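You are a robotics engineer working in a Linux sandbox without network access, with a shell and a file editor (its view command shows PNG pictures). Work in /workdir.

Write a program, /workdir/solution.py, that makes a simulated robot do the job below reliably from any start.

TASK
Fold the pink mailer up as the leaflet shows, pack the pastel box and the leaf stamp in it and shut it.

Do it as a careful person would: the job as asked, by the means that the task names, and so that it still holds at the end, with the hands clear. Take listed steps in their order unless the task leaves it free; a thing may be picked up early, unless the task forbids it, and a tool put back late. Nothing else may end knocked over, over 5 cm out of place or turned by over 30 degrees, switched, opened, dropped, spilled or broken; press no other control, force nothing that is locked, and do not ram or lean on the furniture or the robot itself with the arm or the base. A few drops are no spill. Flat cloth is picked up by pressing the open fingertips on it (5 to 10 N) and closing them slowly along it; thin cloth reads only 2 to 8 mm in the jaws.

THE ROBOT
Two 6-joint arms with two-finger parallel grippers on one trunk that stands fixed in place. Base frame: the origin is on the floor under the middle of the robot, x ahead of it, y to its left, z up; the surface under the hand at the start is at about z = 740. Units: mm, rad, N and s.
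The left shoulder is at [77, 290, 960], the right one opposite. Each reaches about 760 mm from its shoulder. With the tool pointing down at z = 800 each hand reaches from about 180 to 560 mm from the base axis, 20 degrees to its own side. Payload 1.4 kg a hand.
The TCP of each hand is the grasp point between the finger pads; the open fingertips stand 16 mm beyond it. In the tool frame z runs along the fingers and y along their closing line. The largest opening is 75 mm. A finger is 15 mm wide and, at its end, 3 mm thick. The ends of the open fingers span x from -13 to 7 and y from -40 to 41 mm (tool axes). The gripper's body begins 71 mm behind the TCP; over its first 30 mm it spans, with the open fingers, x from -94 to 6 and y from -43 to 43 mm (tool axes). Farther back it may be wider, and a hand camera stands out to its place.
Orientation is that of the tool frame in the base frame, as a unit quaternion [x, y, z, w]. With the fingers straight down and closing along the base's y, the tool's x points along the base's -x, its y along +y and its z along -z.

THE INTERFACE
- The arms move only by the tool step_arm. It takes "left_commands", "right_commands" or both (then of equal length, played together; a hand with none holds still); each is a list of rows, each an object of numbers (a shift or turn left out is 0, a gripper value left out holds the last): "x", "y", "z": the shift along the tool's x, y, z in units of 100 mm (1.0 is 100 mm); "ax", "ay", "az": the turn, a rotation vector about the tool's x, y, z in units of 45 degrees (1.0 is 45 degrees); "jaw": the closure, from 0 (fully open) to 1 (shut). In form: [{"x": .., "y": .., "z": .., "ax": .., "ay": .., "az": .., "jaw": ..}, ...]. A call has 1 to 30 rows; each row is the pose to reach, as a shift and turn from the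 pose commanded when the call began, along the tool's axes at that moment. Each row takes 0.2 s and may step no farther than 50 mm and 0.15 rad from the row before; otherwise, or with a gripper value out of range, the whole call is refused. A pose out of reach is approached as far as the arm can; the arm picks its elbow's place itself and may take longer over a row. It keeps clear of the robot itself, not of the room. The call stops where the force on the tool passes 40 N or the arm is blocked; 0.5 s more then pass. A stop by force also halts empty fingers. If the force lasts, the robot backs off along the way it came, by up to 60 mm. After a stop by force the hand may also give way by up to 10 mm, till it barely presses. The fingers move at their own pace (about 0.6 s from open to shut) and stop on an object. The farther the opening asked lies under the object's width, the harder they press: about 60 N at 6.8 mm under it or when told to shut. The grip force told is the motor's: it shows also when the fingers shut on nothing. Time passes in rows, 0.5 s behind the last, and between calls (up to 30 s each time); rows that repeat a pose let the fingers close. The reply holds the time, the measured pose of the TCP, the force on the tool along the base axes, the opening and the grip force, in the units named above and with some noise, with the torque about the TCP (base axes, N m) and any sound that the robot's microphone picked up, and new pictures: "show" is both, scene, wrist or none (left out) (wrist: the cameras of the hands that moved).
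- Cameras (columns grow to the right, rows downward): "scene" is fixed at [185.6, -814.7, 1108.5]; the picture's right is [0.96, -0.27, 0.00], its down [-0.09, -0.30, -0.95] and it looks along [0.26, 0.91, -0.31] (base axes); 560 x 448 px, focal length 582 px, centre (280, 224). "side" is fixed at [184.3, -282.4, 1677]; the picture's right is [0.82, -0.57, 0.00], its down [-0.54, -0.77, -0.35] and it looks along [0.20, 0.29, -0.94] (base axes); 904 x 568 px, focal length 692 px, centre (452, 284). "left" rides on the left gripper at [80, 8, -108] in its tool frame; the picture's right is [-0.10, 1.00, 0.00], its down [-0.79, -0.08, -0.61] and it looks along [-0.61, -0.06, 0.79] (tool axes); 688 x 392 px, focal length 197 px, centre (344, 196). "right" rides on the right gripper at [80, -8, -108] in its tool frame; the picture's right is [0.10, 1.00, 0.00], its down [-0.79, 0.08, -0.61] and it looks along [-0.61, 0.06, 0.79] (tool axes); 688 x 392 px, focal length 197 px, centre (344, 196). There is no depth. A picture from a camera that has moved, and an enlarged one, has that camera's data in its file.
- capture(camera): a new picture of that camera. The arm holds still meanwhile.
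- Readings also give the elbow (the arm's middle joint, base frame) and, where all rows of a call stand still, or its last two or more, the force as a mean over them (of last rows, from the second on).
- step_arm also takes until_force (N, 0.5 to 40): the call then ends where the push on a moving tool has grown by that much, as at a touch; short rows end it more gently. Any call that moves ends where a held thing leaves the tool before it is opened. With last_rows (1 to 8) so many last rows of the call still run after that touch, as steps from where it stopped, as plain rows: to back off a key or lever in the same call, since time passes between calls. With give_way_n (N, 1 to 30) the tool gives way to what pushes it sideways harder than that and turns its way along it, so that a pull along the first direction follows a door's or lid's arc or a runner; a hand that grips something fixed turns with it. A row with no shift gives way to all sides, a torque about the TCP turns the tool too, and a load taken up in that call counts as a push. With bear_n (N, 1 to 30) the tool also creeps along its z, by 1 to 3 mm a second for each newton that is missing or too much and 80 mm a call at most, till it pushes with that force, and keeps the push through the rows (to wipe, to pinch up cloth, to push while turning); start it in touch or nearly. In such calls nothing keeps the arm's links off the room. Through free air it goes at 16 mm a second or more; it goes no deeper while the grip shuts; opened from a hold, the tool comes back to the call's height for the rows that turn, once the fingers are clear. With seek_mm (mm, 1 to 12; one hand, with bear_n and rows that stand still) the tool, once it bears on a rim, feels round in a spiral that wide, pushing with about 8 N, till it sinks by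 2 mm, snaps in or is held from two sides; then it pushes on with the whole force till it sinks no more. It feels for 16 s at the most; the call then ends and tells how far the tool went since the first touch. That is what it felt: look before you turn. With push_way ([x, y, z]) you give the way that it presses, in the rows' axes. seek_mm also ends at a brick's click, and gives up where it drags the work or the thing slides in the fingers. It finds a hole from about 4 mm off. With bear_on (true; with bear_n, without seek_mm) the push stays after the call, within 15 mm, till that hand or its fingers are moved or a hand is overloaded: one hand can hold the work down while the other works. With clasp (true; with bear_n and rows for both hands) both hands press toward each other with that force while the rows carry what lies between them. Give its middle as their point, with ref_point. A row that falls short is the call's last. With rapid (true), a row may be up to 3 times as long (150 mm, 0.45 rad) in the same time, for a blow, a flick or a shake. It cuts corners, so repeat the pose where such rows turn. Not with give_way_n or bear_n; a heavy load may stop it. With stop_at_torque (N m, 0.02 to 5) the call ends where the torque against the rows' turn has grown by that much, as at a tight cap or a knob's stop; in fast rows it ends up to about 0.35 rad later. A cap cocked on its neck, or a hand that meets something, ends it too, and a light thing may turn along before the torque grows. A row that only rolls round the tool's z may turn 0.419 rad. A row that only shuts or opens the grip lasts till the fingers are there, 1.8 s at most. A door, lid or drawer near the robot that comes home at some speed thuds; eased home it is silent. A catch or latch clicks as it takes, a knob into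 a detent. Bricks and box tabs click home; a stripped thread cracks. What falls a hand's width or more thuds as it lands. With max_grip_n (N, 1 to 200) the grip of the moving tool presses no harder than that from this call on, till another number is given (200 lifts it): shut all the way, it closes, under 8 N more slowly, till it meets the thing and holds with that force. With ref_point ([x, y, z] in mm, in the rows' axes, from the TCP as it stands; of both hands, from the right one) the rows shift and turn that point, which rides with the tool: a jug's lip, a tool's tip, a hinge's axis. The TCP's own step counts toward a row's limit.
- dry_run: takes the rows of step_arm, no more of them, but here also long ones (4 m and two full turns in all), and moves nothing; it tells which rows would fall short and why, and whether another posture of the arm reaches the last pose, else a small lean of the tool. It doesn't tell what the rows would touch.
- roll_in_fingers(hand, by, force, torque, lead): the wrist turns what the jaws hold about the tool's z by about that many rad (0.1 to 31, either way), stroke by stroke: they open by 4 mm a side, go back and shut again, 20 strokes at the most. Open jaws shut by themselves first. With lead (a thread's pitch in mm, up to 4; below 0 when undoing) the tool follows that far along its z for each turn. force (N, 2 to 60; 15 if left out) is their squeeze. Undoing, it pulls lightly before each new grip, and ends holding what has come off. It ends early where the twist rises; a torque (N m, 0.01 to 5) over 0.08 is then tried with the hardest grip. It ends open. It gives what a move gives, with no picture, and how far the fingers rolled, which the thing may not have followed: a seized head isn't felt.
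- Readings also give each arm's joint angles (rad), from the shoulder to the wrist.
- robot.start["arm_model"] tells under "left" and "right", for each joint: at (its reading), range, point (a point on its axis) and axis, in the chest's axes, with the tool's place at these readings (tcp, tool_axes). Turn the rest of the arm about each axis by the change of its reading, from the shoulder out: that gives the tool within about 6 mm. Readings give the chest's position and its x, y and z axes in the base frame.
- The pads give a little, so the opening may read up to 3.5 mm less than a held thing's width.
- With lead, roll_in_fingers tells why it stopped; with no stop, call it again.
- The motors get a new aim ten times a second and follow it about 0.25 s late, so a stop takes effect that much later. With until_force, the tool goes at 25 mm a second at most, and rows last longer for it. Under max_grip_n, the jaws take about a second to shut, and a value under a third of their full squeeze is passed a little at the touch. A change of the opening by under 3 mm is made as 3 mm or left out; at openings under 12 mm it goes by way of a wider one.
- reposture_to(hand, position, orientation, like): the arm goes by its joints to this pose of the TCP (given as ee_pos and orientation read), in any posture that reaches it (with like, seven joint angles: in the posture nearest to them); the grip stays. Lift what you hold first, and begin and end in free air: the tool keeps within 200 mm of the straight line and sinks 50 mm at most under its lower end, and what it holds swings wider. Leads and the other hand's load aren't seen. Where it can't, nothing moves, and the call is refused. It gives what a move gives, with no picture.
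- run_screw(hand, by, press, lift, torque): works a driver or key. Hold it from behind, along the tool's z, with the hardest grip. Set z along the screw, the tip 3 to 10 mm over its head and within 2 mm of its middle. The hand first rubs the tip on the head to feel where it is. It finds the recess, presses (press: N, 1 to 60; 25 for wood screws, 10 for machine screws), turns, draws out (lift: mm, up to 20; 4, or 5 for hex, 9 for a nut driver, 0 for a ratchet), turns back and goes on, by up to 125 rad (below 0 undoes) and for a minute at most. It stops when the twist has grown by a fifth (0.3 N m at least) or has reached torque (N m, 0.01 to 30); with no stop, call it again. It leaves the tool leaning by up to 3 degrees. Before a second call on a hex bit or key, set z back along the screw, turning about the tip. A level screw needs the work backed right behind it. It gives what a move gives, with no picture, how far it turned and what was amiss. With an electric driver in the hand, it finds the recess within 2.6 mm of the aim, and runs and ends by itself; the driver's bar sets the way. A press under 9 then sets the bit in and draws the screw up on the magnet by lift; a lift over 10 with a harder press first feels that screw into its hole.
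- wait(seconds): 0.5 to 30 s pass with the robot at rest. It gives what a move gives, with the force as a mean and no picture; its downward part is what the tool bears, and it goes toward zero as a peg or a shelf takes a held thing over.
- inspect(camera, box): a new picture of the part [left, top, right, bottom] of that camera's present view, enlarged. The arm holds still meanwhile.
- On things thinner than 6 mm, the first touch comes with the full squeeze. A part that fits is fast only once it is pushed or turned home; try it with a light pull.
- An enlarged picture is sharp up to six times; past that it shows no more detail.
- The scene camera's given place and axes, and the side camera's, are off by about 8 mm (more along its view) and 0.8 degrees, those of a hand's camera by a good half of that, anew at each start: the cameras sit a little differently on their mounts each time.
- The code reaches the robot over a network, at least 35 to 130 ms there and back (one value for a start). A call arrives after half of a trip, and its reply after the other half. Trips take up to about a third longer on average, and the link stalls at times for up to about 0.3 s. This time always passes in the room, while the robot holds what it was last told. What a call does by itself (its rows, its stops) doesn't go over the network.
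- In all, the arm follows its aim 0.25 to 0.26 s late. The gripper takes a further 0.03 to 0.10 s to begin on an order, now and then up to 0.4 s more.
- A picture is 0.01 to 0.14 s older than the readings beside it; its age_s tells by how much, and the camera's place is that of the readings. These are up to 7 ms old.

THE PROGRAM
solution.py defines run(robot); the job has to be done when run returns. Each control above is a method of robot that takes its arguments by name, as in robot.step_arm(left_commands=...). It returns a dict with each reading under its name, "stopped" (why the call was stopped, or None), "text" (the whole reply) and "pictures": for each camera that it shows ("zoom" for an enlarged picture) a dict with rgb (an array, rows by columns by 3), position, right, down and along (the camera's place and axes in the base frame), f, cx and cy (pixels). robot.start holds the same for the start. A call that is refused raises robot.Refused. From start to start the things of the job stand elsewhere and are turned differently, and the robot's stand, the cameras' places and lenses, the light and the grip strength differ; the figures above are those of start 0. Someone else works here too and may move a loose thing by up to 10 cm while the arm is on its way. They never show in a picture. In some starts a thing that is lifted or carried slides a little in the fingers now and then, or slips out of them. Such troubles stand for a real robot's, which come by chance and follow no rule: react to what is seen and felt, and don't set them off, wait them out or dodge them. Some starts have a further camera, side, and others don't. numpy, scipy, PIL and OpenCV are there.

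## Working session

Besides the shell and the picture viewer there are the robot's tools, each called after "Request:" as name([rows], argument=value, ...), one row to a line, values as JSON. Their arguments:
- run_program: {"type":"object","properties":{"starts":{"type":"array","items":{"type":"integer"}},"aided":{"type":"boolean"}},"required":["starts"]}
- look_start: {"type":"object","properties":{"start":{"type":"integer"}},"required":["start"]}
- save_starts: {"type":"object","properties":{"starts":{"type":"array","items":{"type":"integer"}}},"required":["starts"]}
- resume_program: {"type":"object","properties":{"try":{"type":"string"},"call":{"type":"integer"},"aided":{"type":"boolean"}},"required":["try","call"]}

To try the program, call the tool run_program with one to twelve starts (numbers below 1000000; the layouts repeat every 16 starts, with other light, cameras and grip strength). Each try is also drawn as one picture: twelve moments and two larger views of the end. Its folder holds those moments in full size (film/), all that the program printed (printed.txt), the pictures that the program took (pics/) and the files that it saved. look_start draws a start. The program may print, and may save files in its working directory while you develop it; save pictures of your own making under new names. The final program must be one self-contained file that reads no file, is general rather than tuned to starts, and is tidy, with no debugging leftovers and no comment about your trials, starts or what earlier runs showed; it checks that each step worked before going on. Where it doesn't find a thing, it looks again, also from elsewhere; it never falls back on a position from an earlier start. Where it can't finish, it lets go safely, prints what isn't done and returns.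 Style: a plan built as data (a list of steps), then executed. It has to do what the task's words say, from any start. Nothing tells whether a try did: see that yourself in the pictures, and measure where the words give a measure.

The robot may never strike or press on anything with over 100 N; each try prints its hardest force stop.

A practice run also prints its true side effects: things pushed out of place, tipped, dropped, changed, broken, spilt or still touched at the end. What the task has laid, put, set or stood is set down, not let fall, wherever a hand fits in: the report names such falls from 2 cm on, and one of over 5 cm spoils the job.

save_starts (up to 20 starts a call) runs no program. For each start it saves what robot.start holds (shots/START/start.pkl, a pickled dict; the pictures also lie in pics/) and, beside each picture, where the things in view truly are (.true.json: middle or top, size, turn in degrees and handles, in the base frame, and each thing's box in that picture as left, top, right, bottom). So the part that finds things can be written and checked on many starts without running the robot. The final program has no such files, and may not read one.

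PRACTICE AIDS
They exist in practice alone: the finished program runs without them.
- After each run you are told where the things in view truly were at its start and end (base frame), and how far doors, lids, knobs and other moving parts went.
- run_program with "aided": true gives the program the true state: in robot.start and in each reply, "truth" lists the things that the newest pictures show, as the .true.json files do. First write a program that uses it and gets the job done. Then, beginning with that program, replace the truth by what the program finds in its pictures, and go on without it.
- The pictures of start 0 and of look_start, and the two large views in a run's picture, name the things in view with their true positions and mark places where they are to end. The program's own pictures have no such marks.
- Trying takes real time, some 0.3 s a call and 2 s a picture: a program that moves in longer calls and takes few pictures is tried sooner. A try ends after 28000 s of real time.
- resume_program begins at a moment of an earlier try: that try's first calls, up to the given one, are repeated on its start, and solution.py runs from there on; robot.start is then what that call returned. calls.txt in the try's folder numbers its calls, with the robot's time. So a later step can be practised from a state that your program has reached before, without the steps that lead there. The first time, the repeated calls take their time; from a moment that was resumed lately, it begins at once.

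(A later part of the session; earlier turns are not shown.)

```bash
cd /workdir; ./lg . | awk '/STEP 14/,0' | grep -v 'lift_strip\|let_go\|bend_strip' | head -130
```

```text
[345]120s STEP 14 roll the left side wall over its ears
[347] hold_floor 3 | R -1,-36,5 m -6,-3,-3 f 1,1,-17 w22.4
[356] roll_wall 7 lt=85 | L -19,62,66 m -3,2,-5 f 0,1,-1 | R -10,32,85 m 0,0,-1 f 0,0,0
[357] roll_wall 9 lt=98 li=9 | L -18,64,64 m -2,4,-7 f -1,1,0 | R -13,32,52 m -3,-1,-4 f 0,0,-1
[358] roll_wall 10 | L -10,91,45 m -2,-1,0 f 0,-1,0 | R -13,32,52 m -3,-1,-4 f 0,0,-1
[359] roll_wall 13 M388,8,-5,0 li=60 | L -9,91,45 m -1,-1,0 f 0,-1,0 | R -11,60,22 m -5,1,-1 f 1,3,-2 w21.7
[360] seat_wall 5 M390,10,-6,0 | L -8,94,42 m 0,2,-3 f -1,-1,1 | R -6,35,-1 m -7,-8,-7 f 2,3,-22 w21.3
[361] seat_wall 6 | L -33,78,73 m -1,1,-1 f -1,0,0 | R -6,35,-2 m -7,-8,-8 f 2,2,-21 w21.3
[362] seat_wall 9 | L -33,76,75 m -1,-1,0 f 0,1,0 | R -6,35,-2 m -7,-8,-8 f 2,2,-21 w21.3
[363] seat_wall 10 M391,12,-6,0 lt=79 li=101 | L -33,76,75 m -1,-1,0 f 0,1,0 | R -4,35,2 m -4,-8,-5 f 3,3,-23 w48.3
[364] TEXT heard: click
[364] seat_wall 12 lt=95 li=86 | L -36,80,57 m -4,3,-10 f 0,1,-23 | R -4,36,2 m -4,-8,-4 f 3,3,-23 w47.9
[365] seat_wall 13 | L -36,80,57 m -4,3,-10 f 0,1,-23 | R -5,35,1 m -6,-8,-5 f 2,3,-23 w40.6
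[366] seat_wall 16 | L -36,80,57 m -4,3,-10 f 0,1,-23 | R -25,-38,101 m 0,2,1 f -1,-1,1
[372] LOOK 395,9,-6 err [3.7 -4.1 -0.1] F=89-0 B=89-0 lo=90+2 lt=94-3 li=85+4 rbe=86+4 2s
[372]230s STEP 15 roll the right side wall over its ears
[374] hold_floor 3 | L -2,34,6 m -7,1,-2 f 1,-1,-17 w20.6
[383] roll_wall 7 rt=86 | L -13,-30,85 m -3,2,-2 f 0,0,0 | R -16,-63,65 m 0,-2,-5 f 0,0,-4
[384] roll_wall 9 rt=98 ri=9 | L -13,-33,54 m -3,1,-2 f -1,1,0 | R -16,-65,63 m 0,-4,-8 f 0,0,-2
[385] roll_wall 10 M392,15,-6,0 | L -13,-32,54 m -3,1,-2 f -1,1,0 | R -7,-90,47 m 1,2,2 f 0,2,-1
[386] roll_wall 13 rt=99 ri=60 | L -9,-60,23 m -3,0,-1 f 0,-2,-1 w22.0 | R -7,-90,46 m 1,2,1 f 0,2,-1
[387] seat_wall 5 M394,14,-4,0 | L -9,-34,-1 m -9,9,-6 f 2,-3,-22 w21.3 | R -5,-91,46 m 3,1,1 f 0,1,0
[388] seat_wall 6 | L -9,-34,-1 m -9,9,-6 f 2,-3,-22 w21.3 | R -32,-77,72 m 0,0,-1 f 0,-1,0
[389] seat_wall 9 | L -8,-34,0 m -9,9,-6 f 2,-2,-22 w21.3 | R -32,-77,74 m 0,0,-1 f 0,0,0
[390] seat_wall 10 M394,11,-4,0 rt=70 ri=108 | L -5,-33,3 m -5,10,-3 f 4,-4,-27 w48.3 | R -32,-77,74 m 0,0,-1 f 0,0,0
[391] seat_wall 12 | L -4,-33,3 m -4,10,-3 f 4,-4,-27 w48.3 | R -38,-83,56 m -6,-6,-11 f 1,2,-25
[392] seat_wall 13 | L -7,-34,2 m -8,9,-4 f 3,-3,-24 w41.3 | R -38,-83,56 m -6,-6,-11 f 1,2,-25
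[393] seat_wall 9 | L -7,-34,2 m -8,9,-4 f 3,-3,-24 w41.3 | R -33,-76,77 m -1,1,3 f 0,1,-1
[394] seat_wall 10 ri=110 | L -4,-31,3 m -4,13,-4 f 3,-3,-25 w52.8 | R -33,-76,77 m -1,1,3 f 0,1,-1
[395] seat_wall 12 rt=74 ri=106 | L -5,-32,2 m -5,13,-4 f 3,-3,-24 w52.8 | R -36,-84,56 m -4,-4,-10 f 0,0,-24
[396] TEXT heard: click
[396] seat_wall 13 rt=95 ri=86 | L -7,-32,1 m -7,11,-5 f 2,-3,-24 w45.8 | R -35,-84,55 m -3,-4,-11 f -1,-1,-23
[397] seat_wall 16 | L -25,40,100 m 0,0,0 f 0,0,0 | R -35,-83,56 m -3,-3,-11 f -1,-1,-24
[398] park 12 B=89 | L -47,196,128 m -1,0,-2 f 0,0,1
[403] LOOK 397,3,-3 err [3.6 -4.8 -0.1] F=89-0 B=89-1 li=86+3 rfe=89-4 ro=90+0 rt=95-3 ri=85+4 2s
[403]361s STEP 16 pack the pastel box
[404] hover_over 5 | L 112,266,70 m 0,0,1 f 0,0,0 w74.9
[405] FIND pastel box 523,264,90 err [5.9 -4. ] 0.2
[406] carry 4 | L 111,267,35 m -1,-1,1 f 0,0,0 w74.9
[411] carry 6 | L 112,267,10 m 0,0,1 f 0,0,0 w74.9
[412] carry 9 | L 112,267,10 m 0,0,1 f 0,0,0 w51.4
[413] carry 16 P516,268,754,90,1 | L 108,267,13 m -4,0,-6 f 0,0,2 w51.4
[414] carry 16 P396,183,758,87,0 M376,-24,3,0 lw=2 | L -6,176,18 m -1,1,-1 f 0,0,1 w51.4
[415] carry 16 P395,177,823,87,0 | L -8,170,82 m -3,0,-3 f 0,0,2 w51.4
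[416] carry 16 P392,40,827,90,6 M358,-123,-5,0 | L -3,31,86 m -1,31,1 f 0,-4,0 w51.4
[417] carry 16 P425,9,795,91,6 M348,-119,-14,8 lt=93 lw=-0 L=2 T=2 | L 30,2,54 m 30,2,32 f -1,-2,-8 w51.4
[422] carry 18 P432,2,786,89,8 M345,-122,-16,15 L=10 | L 34,-7,44 m 34,-7,32 f -4,-5,-16 w51.4
[423] carry 20 P437,8,749,86,0 M328,-125,-14,11 lw=6 L=-0 | L 6,-2,51 m 6,-2,9 f -3,-5,-1 w58.8
[424] pack 7 M341,-108,-7,0 lw=2 | L -20,18,108 m -8,-2,-2 f 0,-1,0 w74.9
[425] FIND pastel box 440,4,86 err [2.8 -3.9] 0.4
[429] LOOK failed 25
[432] LOOK 345,-111,-7 err [2.5 -3.5 -0.3] L=-1+3 rfe=89-4 ri=85+4 1s
[432]439s STEP 17 pack the leaf stamp
[433] hover_over 5 M340,-110,-5,0 | R 68,-244,69 m 1,-1,0 f 0,0,-1 w74.5
[434] FIND leaf stamp 380,-361,0 err [4.2 -5.7] -1.1
[435] carry 4 | R 67,-243,34 m 0,-1,0 f 0,0,-1 w74.5
[436] carry 6 | R 66,-243,9 m -1,0,0 f 0,0,0 w74.5
[437] carry 9 | R 65,-243,6 m -2,-1,-3 f 0,0,2 w43.8
[438] carry 16 L380,-357,763,0,0 | R 68,-243,20 m 1,-1,1 f 0,0,-1 w43.8
[439] carry 16 L315,-280,764,83,1 M327,-73,-12,0 rw=2 | R -4,-175,20 m 1,0,1 f 0,0,-2 w43.8
[440] carry 16 L318,-274,832,83,1 | R -4,-169,86 m 1,1,1 f 0,0,-1 w43.8
[441] carry 16 L338,-107,829,83,1 M323,47,-5,0 | R -3,-1,84 m -1,-1,-1 f 0,0,0 w43.8
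[442] carry 16 L350,-103,795,83,2 M323,49,-4,2 | R 7,5,50 m 7,5,10 f 0,0,-5 w43.8
[447] carry 18 L376,-103,791,81,8 M324,50,-4,9 rw=-2 | R 32,8,46 m 32,8,16 f -3,2,-18 w43.8
[448] carry 20 L382,-106,749,92,0 M320,56,-4,0 | R -3,4,60 m -3,4,0 f 0,1,-1 w50.8
[449] pack 7 | R -13,-17,111 m -1,3,1 f 0,0,0 w73.5
[450] FIND leaf stamp 380,-117,89 err [-1.8 -10.8] -3.3
[455] LOOK failed 25
[458] LOOK failed 120
[463] LOOK failed 120
[468] LOOK 324,51,-4 err [3.8 -4.6 -0.4] rfe=89-4 ri=85+4 1s
[468]516s STEP 18 fold the left wing
[469] grip_front 7 | R -53,-45,41 m -1,-1,-1 f 0,0,0 w27.6
[470] grip_front 8 | R -51,-44,41 m 1,0,-1 f 0,0,-7 w2.8
[471] fold_wing 12 | L 76,108,101 m -1,-1,-1 f 0,1,0
[473] fold_wing 13 lw=168 L=-4 | L 44,42,106 m 3,1,4 f 2,-1,-1
[474] fold_wing 14 F=90 lw=95 L=-2 | L 13,161,130 m -1,-2,-1 f -1,2,1
[480] LOOK 324,52,-4 err [3.1 -3.6 -0.3] L=-2+2 lw=95-4 rfe=89-4 ri=86+3 2s
[480]576s STEP 19 fold the right wing
[481] grip_front 7 | L -53,44,41 m -1,0,-1 f 0,1,2 w24.8
[482] grip_front 8 | L -53,45,39 m -1,1,-3 f 0,2,-4 w2.8
[483] fold_wing 12 | R 78,-109,100 m -1,0,-1 f 0,0,0
[485] fold_wing 13 L=-4 rw=171 T=0 | R 48,-41,105 m 4,0,2 f 2,1,-1
[486] fold_wing 14 L=-1 rw=96 | R 17,-163,135 m 1,0,2 f 1,1,0
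[492] LOOK 324,52,-4 err [3.4 -4.2 -0.1] L=-1+4 lw=95-3 rfe=89-4 rw=96+2 ri=86+3 2s
[492]636s STEP 20 fold the tuck flap
[493] grip_front 7 | L -54,44,41 m -2,0,-1 f 0,0,1 w26.9
[494] grip_front 8 | L -55,45,40 m -3,1,-2 f 0,1,-5 w2.8
[495] fold_tuck 10 | R 51,-9,185 m -2,1,-1 f 0,-1,1 w44.1
[496] fold_tuck 11 | R 51,-9,183 m -2,1,-3 f 0,-1,1 w2.4
[497] fold_tuck 15 B=85 L=-58 T=136 | R 124,-9,116 m 2,1,8 f -1,-1,-1 w2.4
[499] fold_tuck 17 B=90 L=-18 T=75 | R 64,-11,170 m 1,-1,0 f -3,-2,2 w2.1
[501] fold_tuck 18 L=-25 | R -40,-160,203 m 0,0,3 f 0,1,-1 w36.0
[507] LOOK 323,52,-4 err [3.4 -4.6 -0.6] L=-25+2 T=75-0 lw=95-3 rfe=90-4 rw=96+3 ri=86+3 4s
[507]724s STEP 21 shut the lid
[508] hold_rim 4 | L 8,90,62 m -4,4,-5 f 1,0,-16
[509] shut_lid 19 | R 101,35,122 m -2,0,-1 f 0,0,0 w74.9
[510] shut_lid 20 L=13 | R 33,36,133 m -1,1,-4 f -2,0,1 w74.9
[511] shut_lid 21 L=48 | R -10,36,117 m -5,0,-1 f -1,0,-2 w47.2
[512] shut_lid 22 T=119 | R -3,32,114 m -1,-3,-1 f 3,1,-2 w29.7
[513] shut_lid 23 L=63 | R -12,33,97 m 9,-2,8 f 2,1,-4 w33.2
[514] shut_lid 24 L=91 T=88 | R -20,33,60 m 4,-2,-5 f -1,0,-5 w53.9
[515] shut_lid 25 rt=93 | R -40,-149,132 m 0,1,2 f 0,0,-1 w53.9
[521] LOOK 323,50,-4 err [4.2 -4.5 -0.6] L=91+0 T=89-1 lw=95-3 rfe=89-4 rw=96+3 ri=86+3 2s
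[521] END ok 797s
[521] FINAL M319,54,-3,0 P437,8,749,86,0 L382,-106,749,92,0 rfe=89 rt=93 ro=90 ri=86 lt=93 lo=90 li=87 lfe=89 F=89 rbe=90 lbe=90 B=91 lw=95 L=91 rw=96 T=89
```

```bash
cd /workdir; wc -l dev/*.py; cat dev/a_geom.py dev/b_arm.py
```

```text
   68 dev/a_geom.py
  307 dev/b_arm.py
  175 dev/c_pic.py
  131 dev/d_flat.py
  181 dev/e_model.py
   87 dev/f_things.py
  163 dev/h_job.py
  150 dev/i_carry.py
  381 dev/j_fold.py
  110 dev/k_plan.py
  106 dev/z_dev.py
 1859 total
import math
from contextlib import suppress
from dataclasses import astuple, dataclass, replace
from functools import partial

import cv2
import numpy as np
from scipy.optimize import least_squares
from scipy.spatial.transform import Rotation

# ----------------------------------------------------------------------------------------------
# Geometry (mm; angles in degrees unless they are joint angles)
# ----------------------------------------------------------------------------------------------
DEG = math.pi / 180
TABLE = 740.0
DOWN = np.diag([-1.0, 1.0, -1.0])
SIDE = {"left": 1, "right": -1}
OTHER = {"left": "right", "right": "left"}
UP, ZERO = np.array([0.0, 0.0, 1.0]), np.zeros(3)


def vec(*values):
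    return np.array(values, float)


def unit(v):
    return v / (np.linalg.norm(v, axis=-1, keepdims=True) + 1e-12)


def rot(v):
    """Rotation matrix of a rotation vector (rad)."""
    return cv2.Rodrigues(np.asarray(v, float))[0]


def rotvec(R):
    return Rotation.from_matrix(R).as_rotvec()


def rx(a):
    c, s = math.cos(a), math.sin(a)
    return np.array([[1, 0, 0], [0, c, -s], [0, s, c]])


def ry(a):
    c, s = math.cos(a), math.sin(a)
    return np.array([[c, 0, s], [0, 1, 0], [-s, 0, c]])


def rz(a):
    c, s = math.cos(a), math.sin(a)
    return np.array([[c, -s, 0], [s, c, 0], [0, 0, 1]])


def attitude(roll=0.0, ahead=0.0, left=0.0):
    """Tool axes: fingers down, their flared side turned `roll` to the left of straight ahead,
    then tilted so that the tips point `ahead` degrees forward and `left` degrees to the left."""
    return rot(vec(left, -ahead, 0) * DEG) @ rz(roll * DEG) @ DOWN


def table_of(keys, *columns):
    """A function that reads each column at a key, in between its rows too."""
    return lambda key: [float(np.interp(key, keys, column)) for column in columns]


class Trouble(Exception):
    """A step cannot be finished."""


# ----------------------------------------------------------------------------------------------
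# Arms
# ----------------------------------------------------------------------------------------------
WRIST_TO_TCP = vec(44, 0, 166.8)
TCP_TO_TIP = vec(-1, 0, 16)
TIP_CORNER = vec(5.2, 0, 15.7)      # the corner of the shut fingers that their camera sees
JOINT_LOW = vec(-2.58, -1.53, 0.05, -1.535, 0.04, -2.055)
JOINT_HIGH = vec(3.0, 2.05, 3.05, 1.535, 3.1, 2.055)
PLAY = vec(0.2, 0.08, 0.08, 0.05, 0.1, 0.07) * DEG
FRICTION = vec(0.3, 0.95, 0.8, 0.55, 0.55, 0.5) * DEG
STIFFNESS = vec(80, 80, 80, 11, 10, 10)     # N m per rad
DECK_FRONT, DECK_TOP = 150, 895             # the deck that the arms stand on
BULGES = np.array([(86, 0, -137, 30), (-45, 0, -183, 58), (6, 43, -95, 14), (6, -43, -95, 14)])   # from the tips; radius
LENS = {"left": (vec(79.8, 7.8, -108.3), rot([-0.49557, -0.54752, 1.6019])),
        "right": (vec(79.8, -7.8, -108.3), rot([-0.53341, -0.48375, 1.41611]))}


def forward(side, q):
    """TCP pose at the joint angles q."""
    turn, pitch = rz(-side * q[0]), ry(q[1] + q[2] + q[3])
    wrist = rx(-side * (q[4] - math.pi / 2)) @ rz(-side * q[5])
    p = (vec(20, 0, 0) + ry(q[1]) @ vec(0, 0, 264) + ry(q[1] + q[2]) @ vec(-60, 0, 245)
         + pitch @ (vec(0, 0, 73.5) + wrist @ WRIST_TO_TCP))
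    return vec(60, 300 * side, 960) + turn @ p, turn @ pitch @ wrist


def inverse(side, p, R):
    """Joint angles of a TCP pose. Beyond the arm's length, the elbow comes out overstretched."""
    w = p - R @ WRIST_TO_TCP - vec(60, 300 * side, 960)
    heading = math.atan2(w[1], w[0])
    M = rz(-heading) @ R
    pitch = math.atan2(M[0, 2], M[2, 2]) % (2 * math.pi)
    r, z = math.hypot(w[0], w[1]) - 20 - 73.5 * math.sin(pitch), w[2] - 73.5 * math.cos(pitch)
    fore = math.hypot(60, 245)
    c = (r * r + z * z - 264 ** 2 - fore ** 2) / (2 * 264 * fore)
    bend = math.acos(np.clip(c, -1, 0.99)) - 7 * max(c - 0.99, 0)
    shoulder = math.atan2(r, z) - math.atan2(fore * math.sin(bend), 264 + fore * c)
    elbow = bend + math.atan2(60, 245)
    return vec(-side * heading, shoulder, elbow, pitch - shoulder - elbow,
               math.pi / 2 + side * math.asin(np.clip(M[1, 2], -1, 1)),
               -side * math.atan2(M[1, 0], M[1, 1]))


def strain(side, q, point, force):
    """How far the joints must be commanded beyond q for a point of the tool to push with `force`."""
    def place(q):
        p, R = forward(side, q)
        return p + R @ point
    if not force.any():
        return np.zeros(6)
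    return np.array([(place(q + 1e-3 * e) - place(q)) @ force for e in np.eye(6)]) / STIFFNESS


def tip_depth(R, opening=0.0):
    """How far the lowest point of the fingertips lies under their middle."""
    return 5.0 * abs(R[2, 0]) + (1.5 + opening / 2) * abs(R[2, 1]) + 1 - abs(R[2, 2])


def sag(q):
    """How much gravity loads each joint, as a share of the shoulder's full load."""
    upper, fore, hand = math.sin(q[1]), math.sin(q[1] + q[2] - 0.24), math.sin(q[1] + q[2] + q[3])
    return vec(0, 0.8 * upper + 0.45 * fore + 0.12 * hand, 0.45 * fore + 0.12 * hand, 0.24 * hand, 0, 0)


@dataclass
class Aim:
    """A waypoint of a hand. What is left out stays as it was."""
    p: np.ndarray = None        # the end of the working finger's pad
    R: np.ndarray = None
    gap: float = None           # between the pads
    push: np.ndarray = None     # N, at p
    finger: float = None        # which one works: -1 or 1 along the tool's y, 0 for their middle
    shut: bool = None           # the jaws squeeze what keeps them `gap` apart

    def after(self, last):
        aim = Aim(*(old if new is None else new for old, new in zip(astuple(last), astuple(self))))
        if self.p is None:
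            aim.p = last.p + last.R[:, 1] * (aim.finger - last.finger) * last.gap / 2
        return aim

    def middle(self):
        return self.p - self.R[:, 1] * self.finger * self.gap / 2

    def towards(self, other, t):
        """The aim a share t of the way to another one."""
        start = Aim(finger=other.finger).after(self)
        p, gap, push, finger = (a + t * (b - a) for a, b in (
            (start.p, other.p), (self.gap, other.gap), (self.push, other.push), (self.finger, other.finger)))
        R = self.R @ rot(t * rotvec(self.R.T @ other.R))
        return Aim(p + R[:, 1] * (finger - other.finger) * gap / 2, R, gap, push, finger, other.shut)


class Arm:
    """One arm. Poses are those of the middle of the fingertips, as they truly stand.

    `errors` holds what the readings leave out: joint offsets (6), the shift (3) and tilt (2) of
    the arm's foot, the shift (3) and turn (3) of the camera on its mount, and the joints' sag."""

    SPREAD = np.r_[[3.0] * 6, 8, 8, 4, 0.4, 0.4, [4.0] * 3, [0.5] * 3, 0.6]

    def __init__(self, name):
        self.name, self.side = name, SIDE[name]
        self.errors = np.zeros(18)
        self.friction = FRICTION.copy()
        self.droop = np.zeros(6)
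        self.way = np.zeros(6)       # the way each joint last moved, -1 to 1
        self.trim = np.zeros(6)      # extra joint command found by settling
        self.q = self.sent = self.aim = self.wanted = None

    def foot(self, errors):
        tilt = rot(vec(errors[9], errors[10], 0) * DEG)
        base = vec(60, 300 * self.side, 919)
        return base - tilt @ base + errors[6:9], tilt

    def tip_at(self, q, way, errors):
        p, R = forward(self.side, q + (errors[:6] + errors[17] * sag(q)) * DEG - PLAY * way)
        shift, tilt = self.foot(errors)
        return shift + tilt @ (p + R @ TCP_TO_TIP), tilt @ R

    def lens_at(self, q, way, errors):
        p, R = self.tip_at(q, way, errors)
        place, axes = LENS[self.name]
        return p + R @ (place - TCP_TO_TIP + errors[11:14]), R @ rot(errors[14:17] * DEG) @ axes

    def tip(self):
        return self.tip_at(self.q, self.way, self.errors)

    def joints_for(self, p, R):
        shift, tilt = self.foot(self.errors)
        q = inverse(self.side, tilt.T @ (p - R @ TCP_TO_TIP - shift), tilt.T @ R)
        q = q - self.errors[:6] * DEG
        return q - self.errors[17] * sag(q) * DEG

    def margins(self, p, R):
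        """How far (rad, or mm / 200) a pose is from each joint limit and from the robot's deck."""
        q, parts = self.joints_for(p, R), p + BULGES[:, :3] @ R.T
        outside = np.maximum(parts[:, 0] - DECK_FRONT, 0), np.maximum(parts[:, 2] - DECK_TOP, 0)
        return np.r_[q - JOINT_LOW, JOINT_HIGH - q, q[2] - 0.45, (np.hypot(*outside) - BULGES[:, 3]) / 200]

    def room(self, p, R):
        return self.margins(p, R).min()

    def eased(self, aim):
        """The aim, with the tool turned as little as it takes to leave the arm room."""
        def lack(turn):
            turned = replace(aim, R=rot(turn) @ aim.R)
            return 0.03 - self.margins(turned.middle(), turned.R)
        turn = ZERO
        for _ in range(14):
            now = lack(turn)
            if now.max() < 0.003:
                return replace(aim, R=rot(turn) @ aim.R)
            slopes = np.array([now - lack(turn + 0.01 * e) for e in np.eye(3)]).T[now > 0] / 0.01
            step = np.linalg.solve(slopes.T @ slopes + 0.02 * np.eye(3), slopes.T @ now[now > 0])
            turn = turn + step * min(1, 0.06 / (np.linalg.norm(step) + 1e-9))
        raise Trouble(f"the {self.name} hand cannot reach {np.round(aim.p)}")

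    def read(self, reply):
        q = np.delete(np.array(reply[self.name + "_joint angles"], float), 2)
        self.q, self.width = q, reply[self.name + "_gripper_width"]
        self.force = np.array(reply[self.name + "_ft_force"], float)

    def command(self, aim):
        """The row to send for an aim: it leads each joint by its friction and by the push."""
        eased = self.eased(aim)
        q = self.joints_for(eased.middle(), eased.R)
        step = (q - self.wanted) / (0.12 * DEG)
        way = np.clip(self.way + step, -1, 1)
        self.trim *= np.exp(-np.abs(step) / 30) * (np.abs(way - self.way) < 0.5)
        self.way, self.wanted, self.aim = way, q, aim
        return self.lead()

    def lead(self):
        aim = self.aim
        q = (self.wanted + self.way * (self.friction + PLAY) + self.droop + self.trim
             + strain(self.side, self.wanted, TCP_TO_TIP + vec(0, aim.finger * aim.gap / 2, 0), aim.push))
        return *forward(self.side, np.clip(q, JOINT_LOW, JOINT_HIGH)), 0.0 if aim.shut else aim.gap

    def lag(self):
        return self.wanted + self.way * PLAY - self.q

    def felt(self):
        """The force that the working finger exerts, from how far the joints are held back."""
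        point = TCP_TO_TIP + vec(0, self.aim.finger * self.aim.gap / 2, 0)
        give = np.array([strain(self.side, self.q, point, e) for e in np.eye(3)]).T
        return self.aim.push + np.linalg.lstsq(give / FRICTION[:, None],
                                               (self.lag() + self.trim) / FRICTION, rcond=None)[0]

    def learn_friction(self, ways, lags):
        """Correct the lead from how far the joints lagged after moves in free air."""
        for j in range(6):
            A = np.c_[ways[:, j], np.ones(len(ways))]
            more, bias = np.linalg.solve(A.T @ A + np.eye(2), A.T @ lags[:, j])
            self.friction[j] += more
            self.droop[j] += bias

    def correct(self, errors):
        """Take on new errors: the same joint angles now mean another pose."""
        self.errors = errors
        self.aim = Aim(*self.tip_at(self.wanted, np.zeros(6), self.errors), finger=0).after(self.aim)


class Rig:
    """Both arms and the cameras."""

    def __init__(self, robot):
        self.robot = robot
        self.arms = {name: Arm(name) for name in SIDE}
        self.clicks = 0
        self.take(robot.start)
        for arm in self.arms.values():
            arm.aim = Aim(*arm.tip(), arm.width, np.zeros(3), 0, False)

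    def call(self, control, **arguments):
        try:
            reply = getattr(self.robot, control)(**arguments)
        except self.robot.Refused as refusal:
            raise Trouble(f"{control} was refused: {refusal}")
        self.clicks += sum("click" in line for line in reply.get("text", "").splitlines() if "heard" in line)
        return reply

    def take(self, reply):
        self.reply = reply
        for arm in self.arms.values():
            arm.read(reply)
        return reply

    def anchor(self, name, aim=None):
        """Go to an aim by the joints, which also makes the commanded pose known."""
        arm = self.arms[name]
        arm.aim = (aim or Aim(*arm.tip(), push=np.zeros(3), finger=0)).after(arm.aim)
        arm.wanted = arm.joints_for(arm.aim.middle(), arm.aim.R)
        arm.way, arm.trim = np.zeros(6), np.zeros(6)
        arm.sent = p, R = arm.lead()[:2]
        self.take(self.call("reposture_to", hand=name, position=p.tolist(),
                            orientation=Rotation.from_matrix(R).as_quat().tolist(),
                            like=np.insert(arm.wanted, 2, 0.0).tolist()))

    def move(self, paths, speed=30.0, hold=0, **options):
        """Run each hand through its aims, at `speed` mm a row. Two hands pass theirs together."""
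        paths = {n: p if isinstance(p, list) else [p] for n, p in paths.items()}
        rows = {n: [] for n in paths}
        legs = max(len(p) for p in paths.values())
        for leg in range(legs):
            ends = {n: (self.arms[n].aim, (p[leg] if leg < len(p) else Aim()).after(self.arms[n].aim))
                    for n, p in paths.items()}
            count = math.ceil(max(max(np.linalg.norm(b.middle() - a.middle()) / speed,
                                      np.linalg.norm(rotvec(a.R.T @ b.R)) / min(0.1, speed * 0.012),
                                      np.linalg.norm(b.push - a.push) / 4, 1) for a, b in ends.values()))
            shares = list(np.arange(1, count + 1) / count)
            if leg == legs - 1 and speed > 12:
                shares[-1:] = [1 - 0.45 / count, 1 - 0.15 / count, 1.0]
            for n, (a, b) in ends.items():
                rows[n] += [self.arms[n].command(a.towards(b, t)) for t in shares]
        return self.play({n: r + r[-1:] * hold for n, r in rows.items()}, **options)

    def play(self, rows, **options):
        """Send commanded TCP poses, halving steps that are too long for one row."""
        k, last = 0, {n: self.arms[n].sent for n in rows}
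        while k < len(next(iter(rows.values()))):
            turns = {n: rotvec(last[n][1].T @ rows[n][k][1]) for n in rows}
            if any(np.linalg.norm(rows[n][k][0] - last[n][0]) > 48
                   or np.linalg.norm(turns[n]) > 0.145 for n in rows):
                for n in rows:
                    rows[n].insert(k, ((last[n][0] + rows[n][k][0]) / 2,
                                       last[n][1] @ rot(turns[n] / 2), rows[n][k][2]))
            else:
                last, k = {n: rows[n][k] for n in rows}, k + 1
        size = math.ceil(k / math.ceil(k / 30))
        for first in range(0, k, size):
            commands = {}
            for n in rows:
                (p0, R0), part = self.arms[n].sent, rows[n][first:first + size]
                commands[n + "_commands"] = [
                    dict(zip(("x", "y", "z", "ax", "ay", "az", "jaw"),
                             map(float, (*(R0.T @ (p - p0) / 100), *(rotvec(R0.T @ R) / (45 * DEG)),
                                         np.clip(1 - opening / 75, 0, 1)))))
                    for p, R, opening in part]
                self.arms[n].sent = part[-1][:2]
            reply = self.take(self.call("step_arm", **commands, **options))
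            if reply["stopped"] or "out of reach" in reply["text"]:
                raise Trouble(reply["stopped"] or "a pose is out of reach")
        return self.reply

    def wait(self, seconds):
        self.take(self.call("wait", seconds=seconds))

    def miss(self, name):
        arm = self.arms[name]
        return arm.tip()[0] - arm.aim.middle()

    def settle(self, *names, within=0.8):
        """In free air, take out what is left between the wanted and the measured joint angles."""
        for _ in range(4):
            late = [self.arms[n] for n in names if np.linalg.norm(self.miss(n)) > within]
            if not late:
                return
            for arm in late:
                lag = arm.lag()
                off = np.abs(lag) > 0.07 * DEG
                back = off & (lag * arm.way < 0)
                arm.trim = np.where(back, -np.sign(lag) * 0.15 * arm.friction,
                                    arm.trim + off * np.clip(lag, -DEG, DEG))
                arm.way = np.where(back, np.sign(lag), arm.way)
            self.play({arm.name: [arm.lead()] for arm in late})
```

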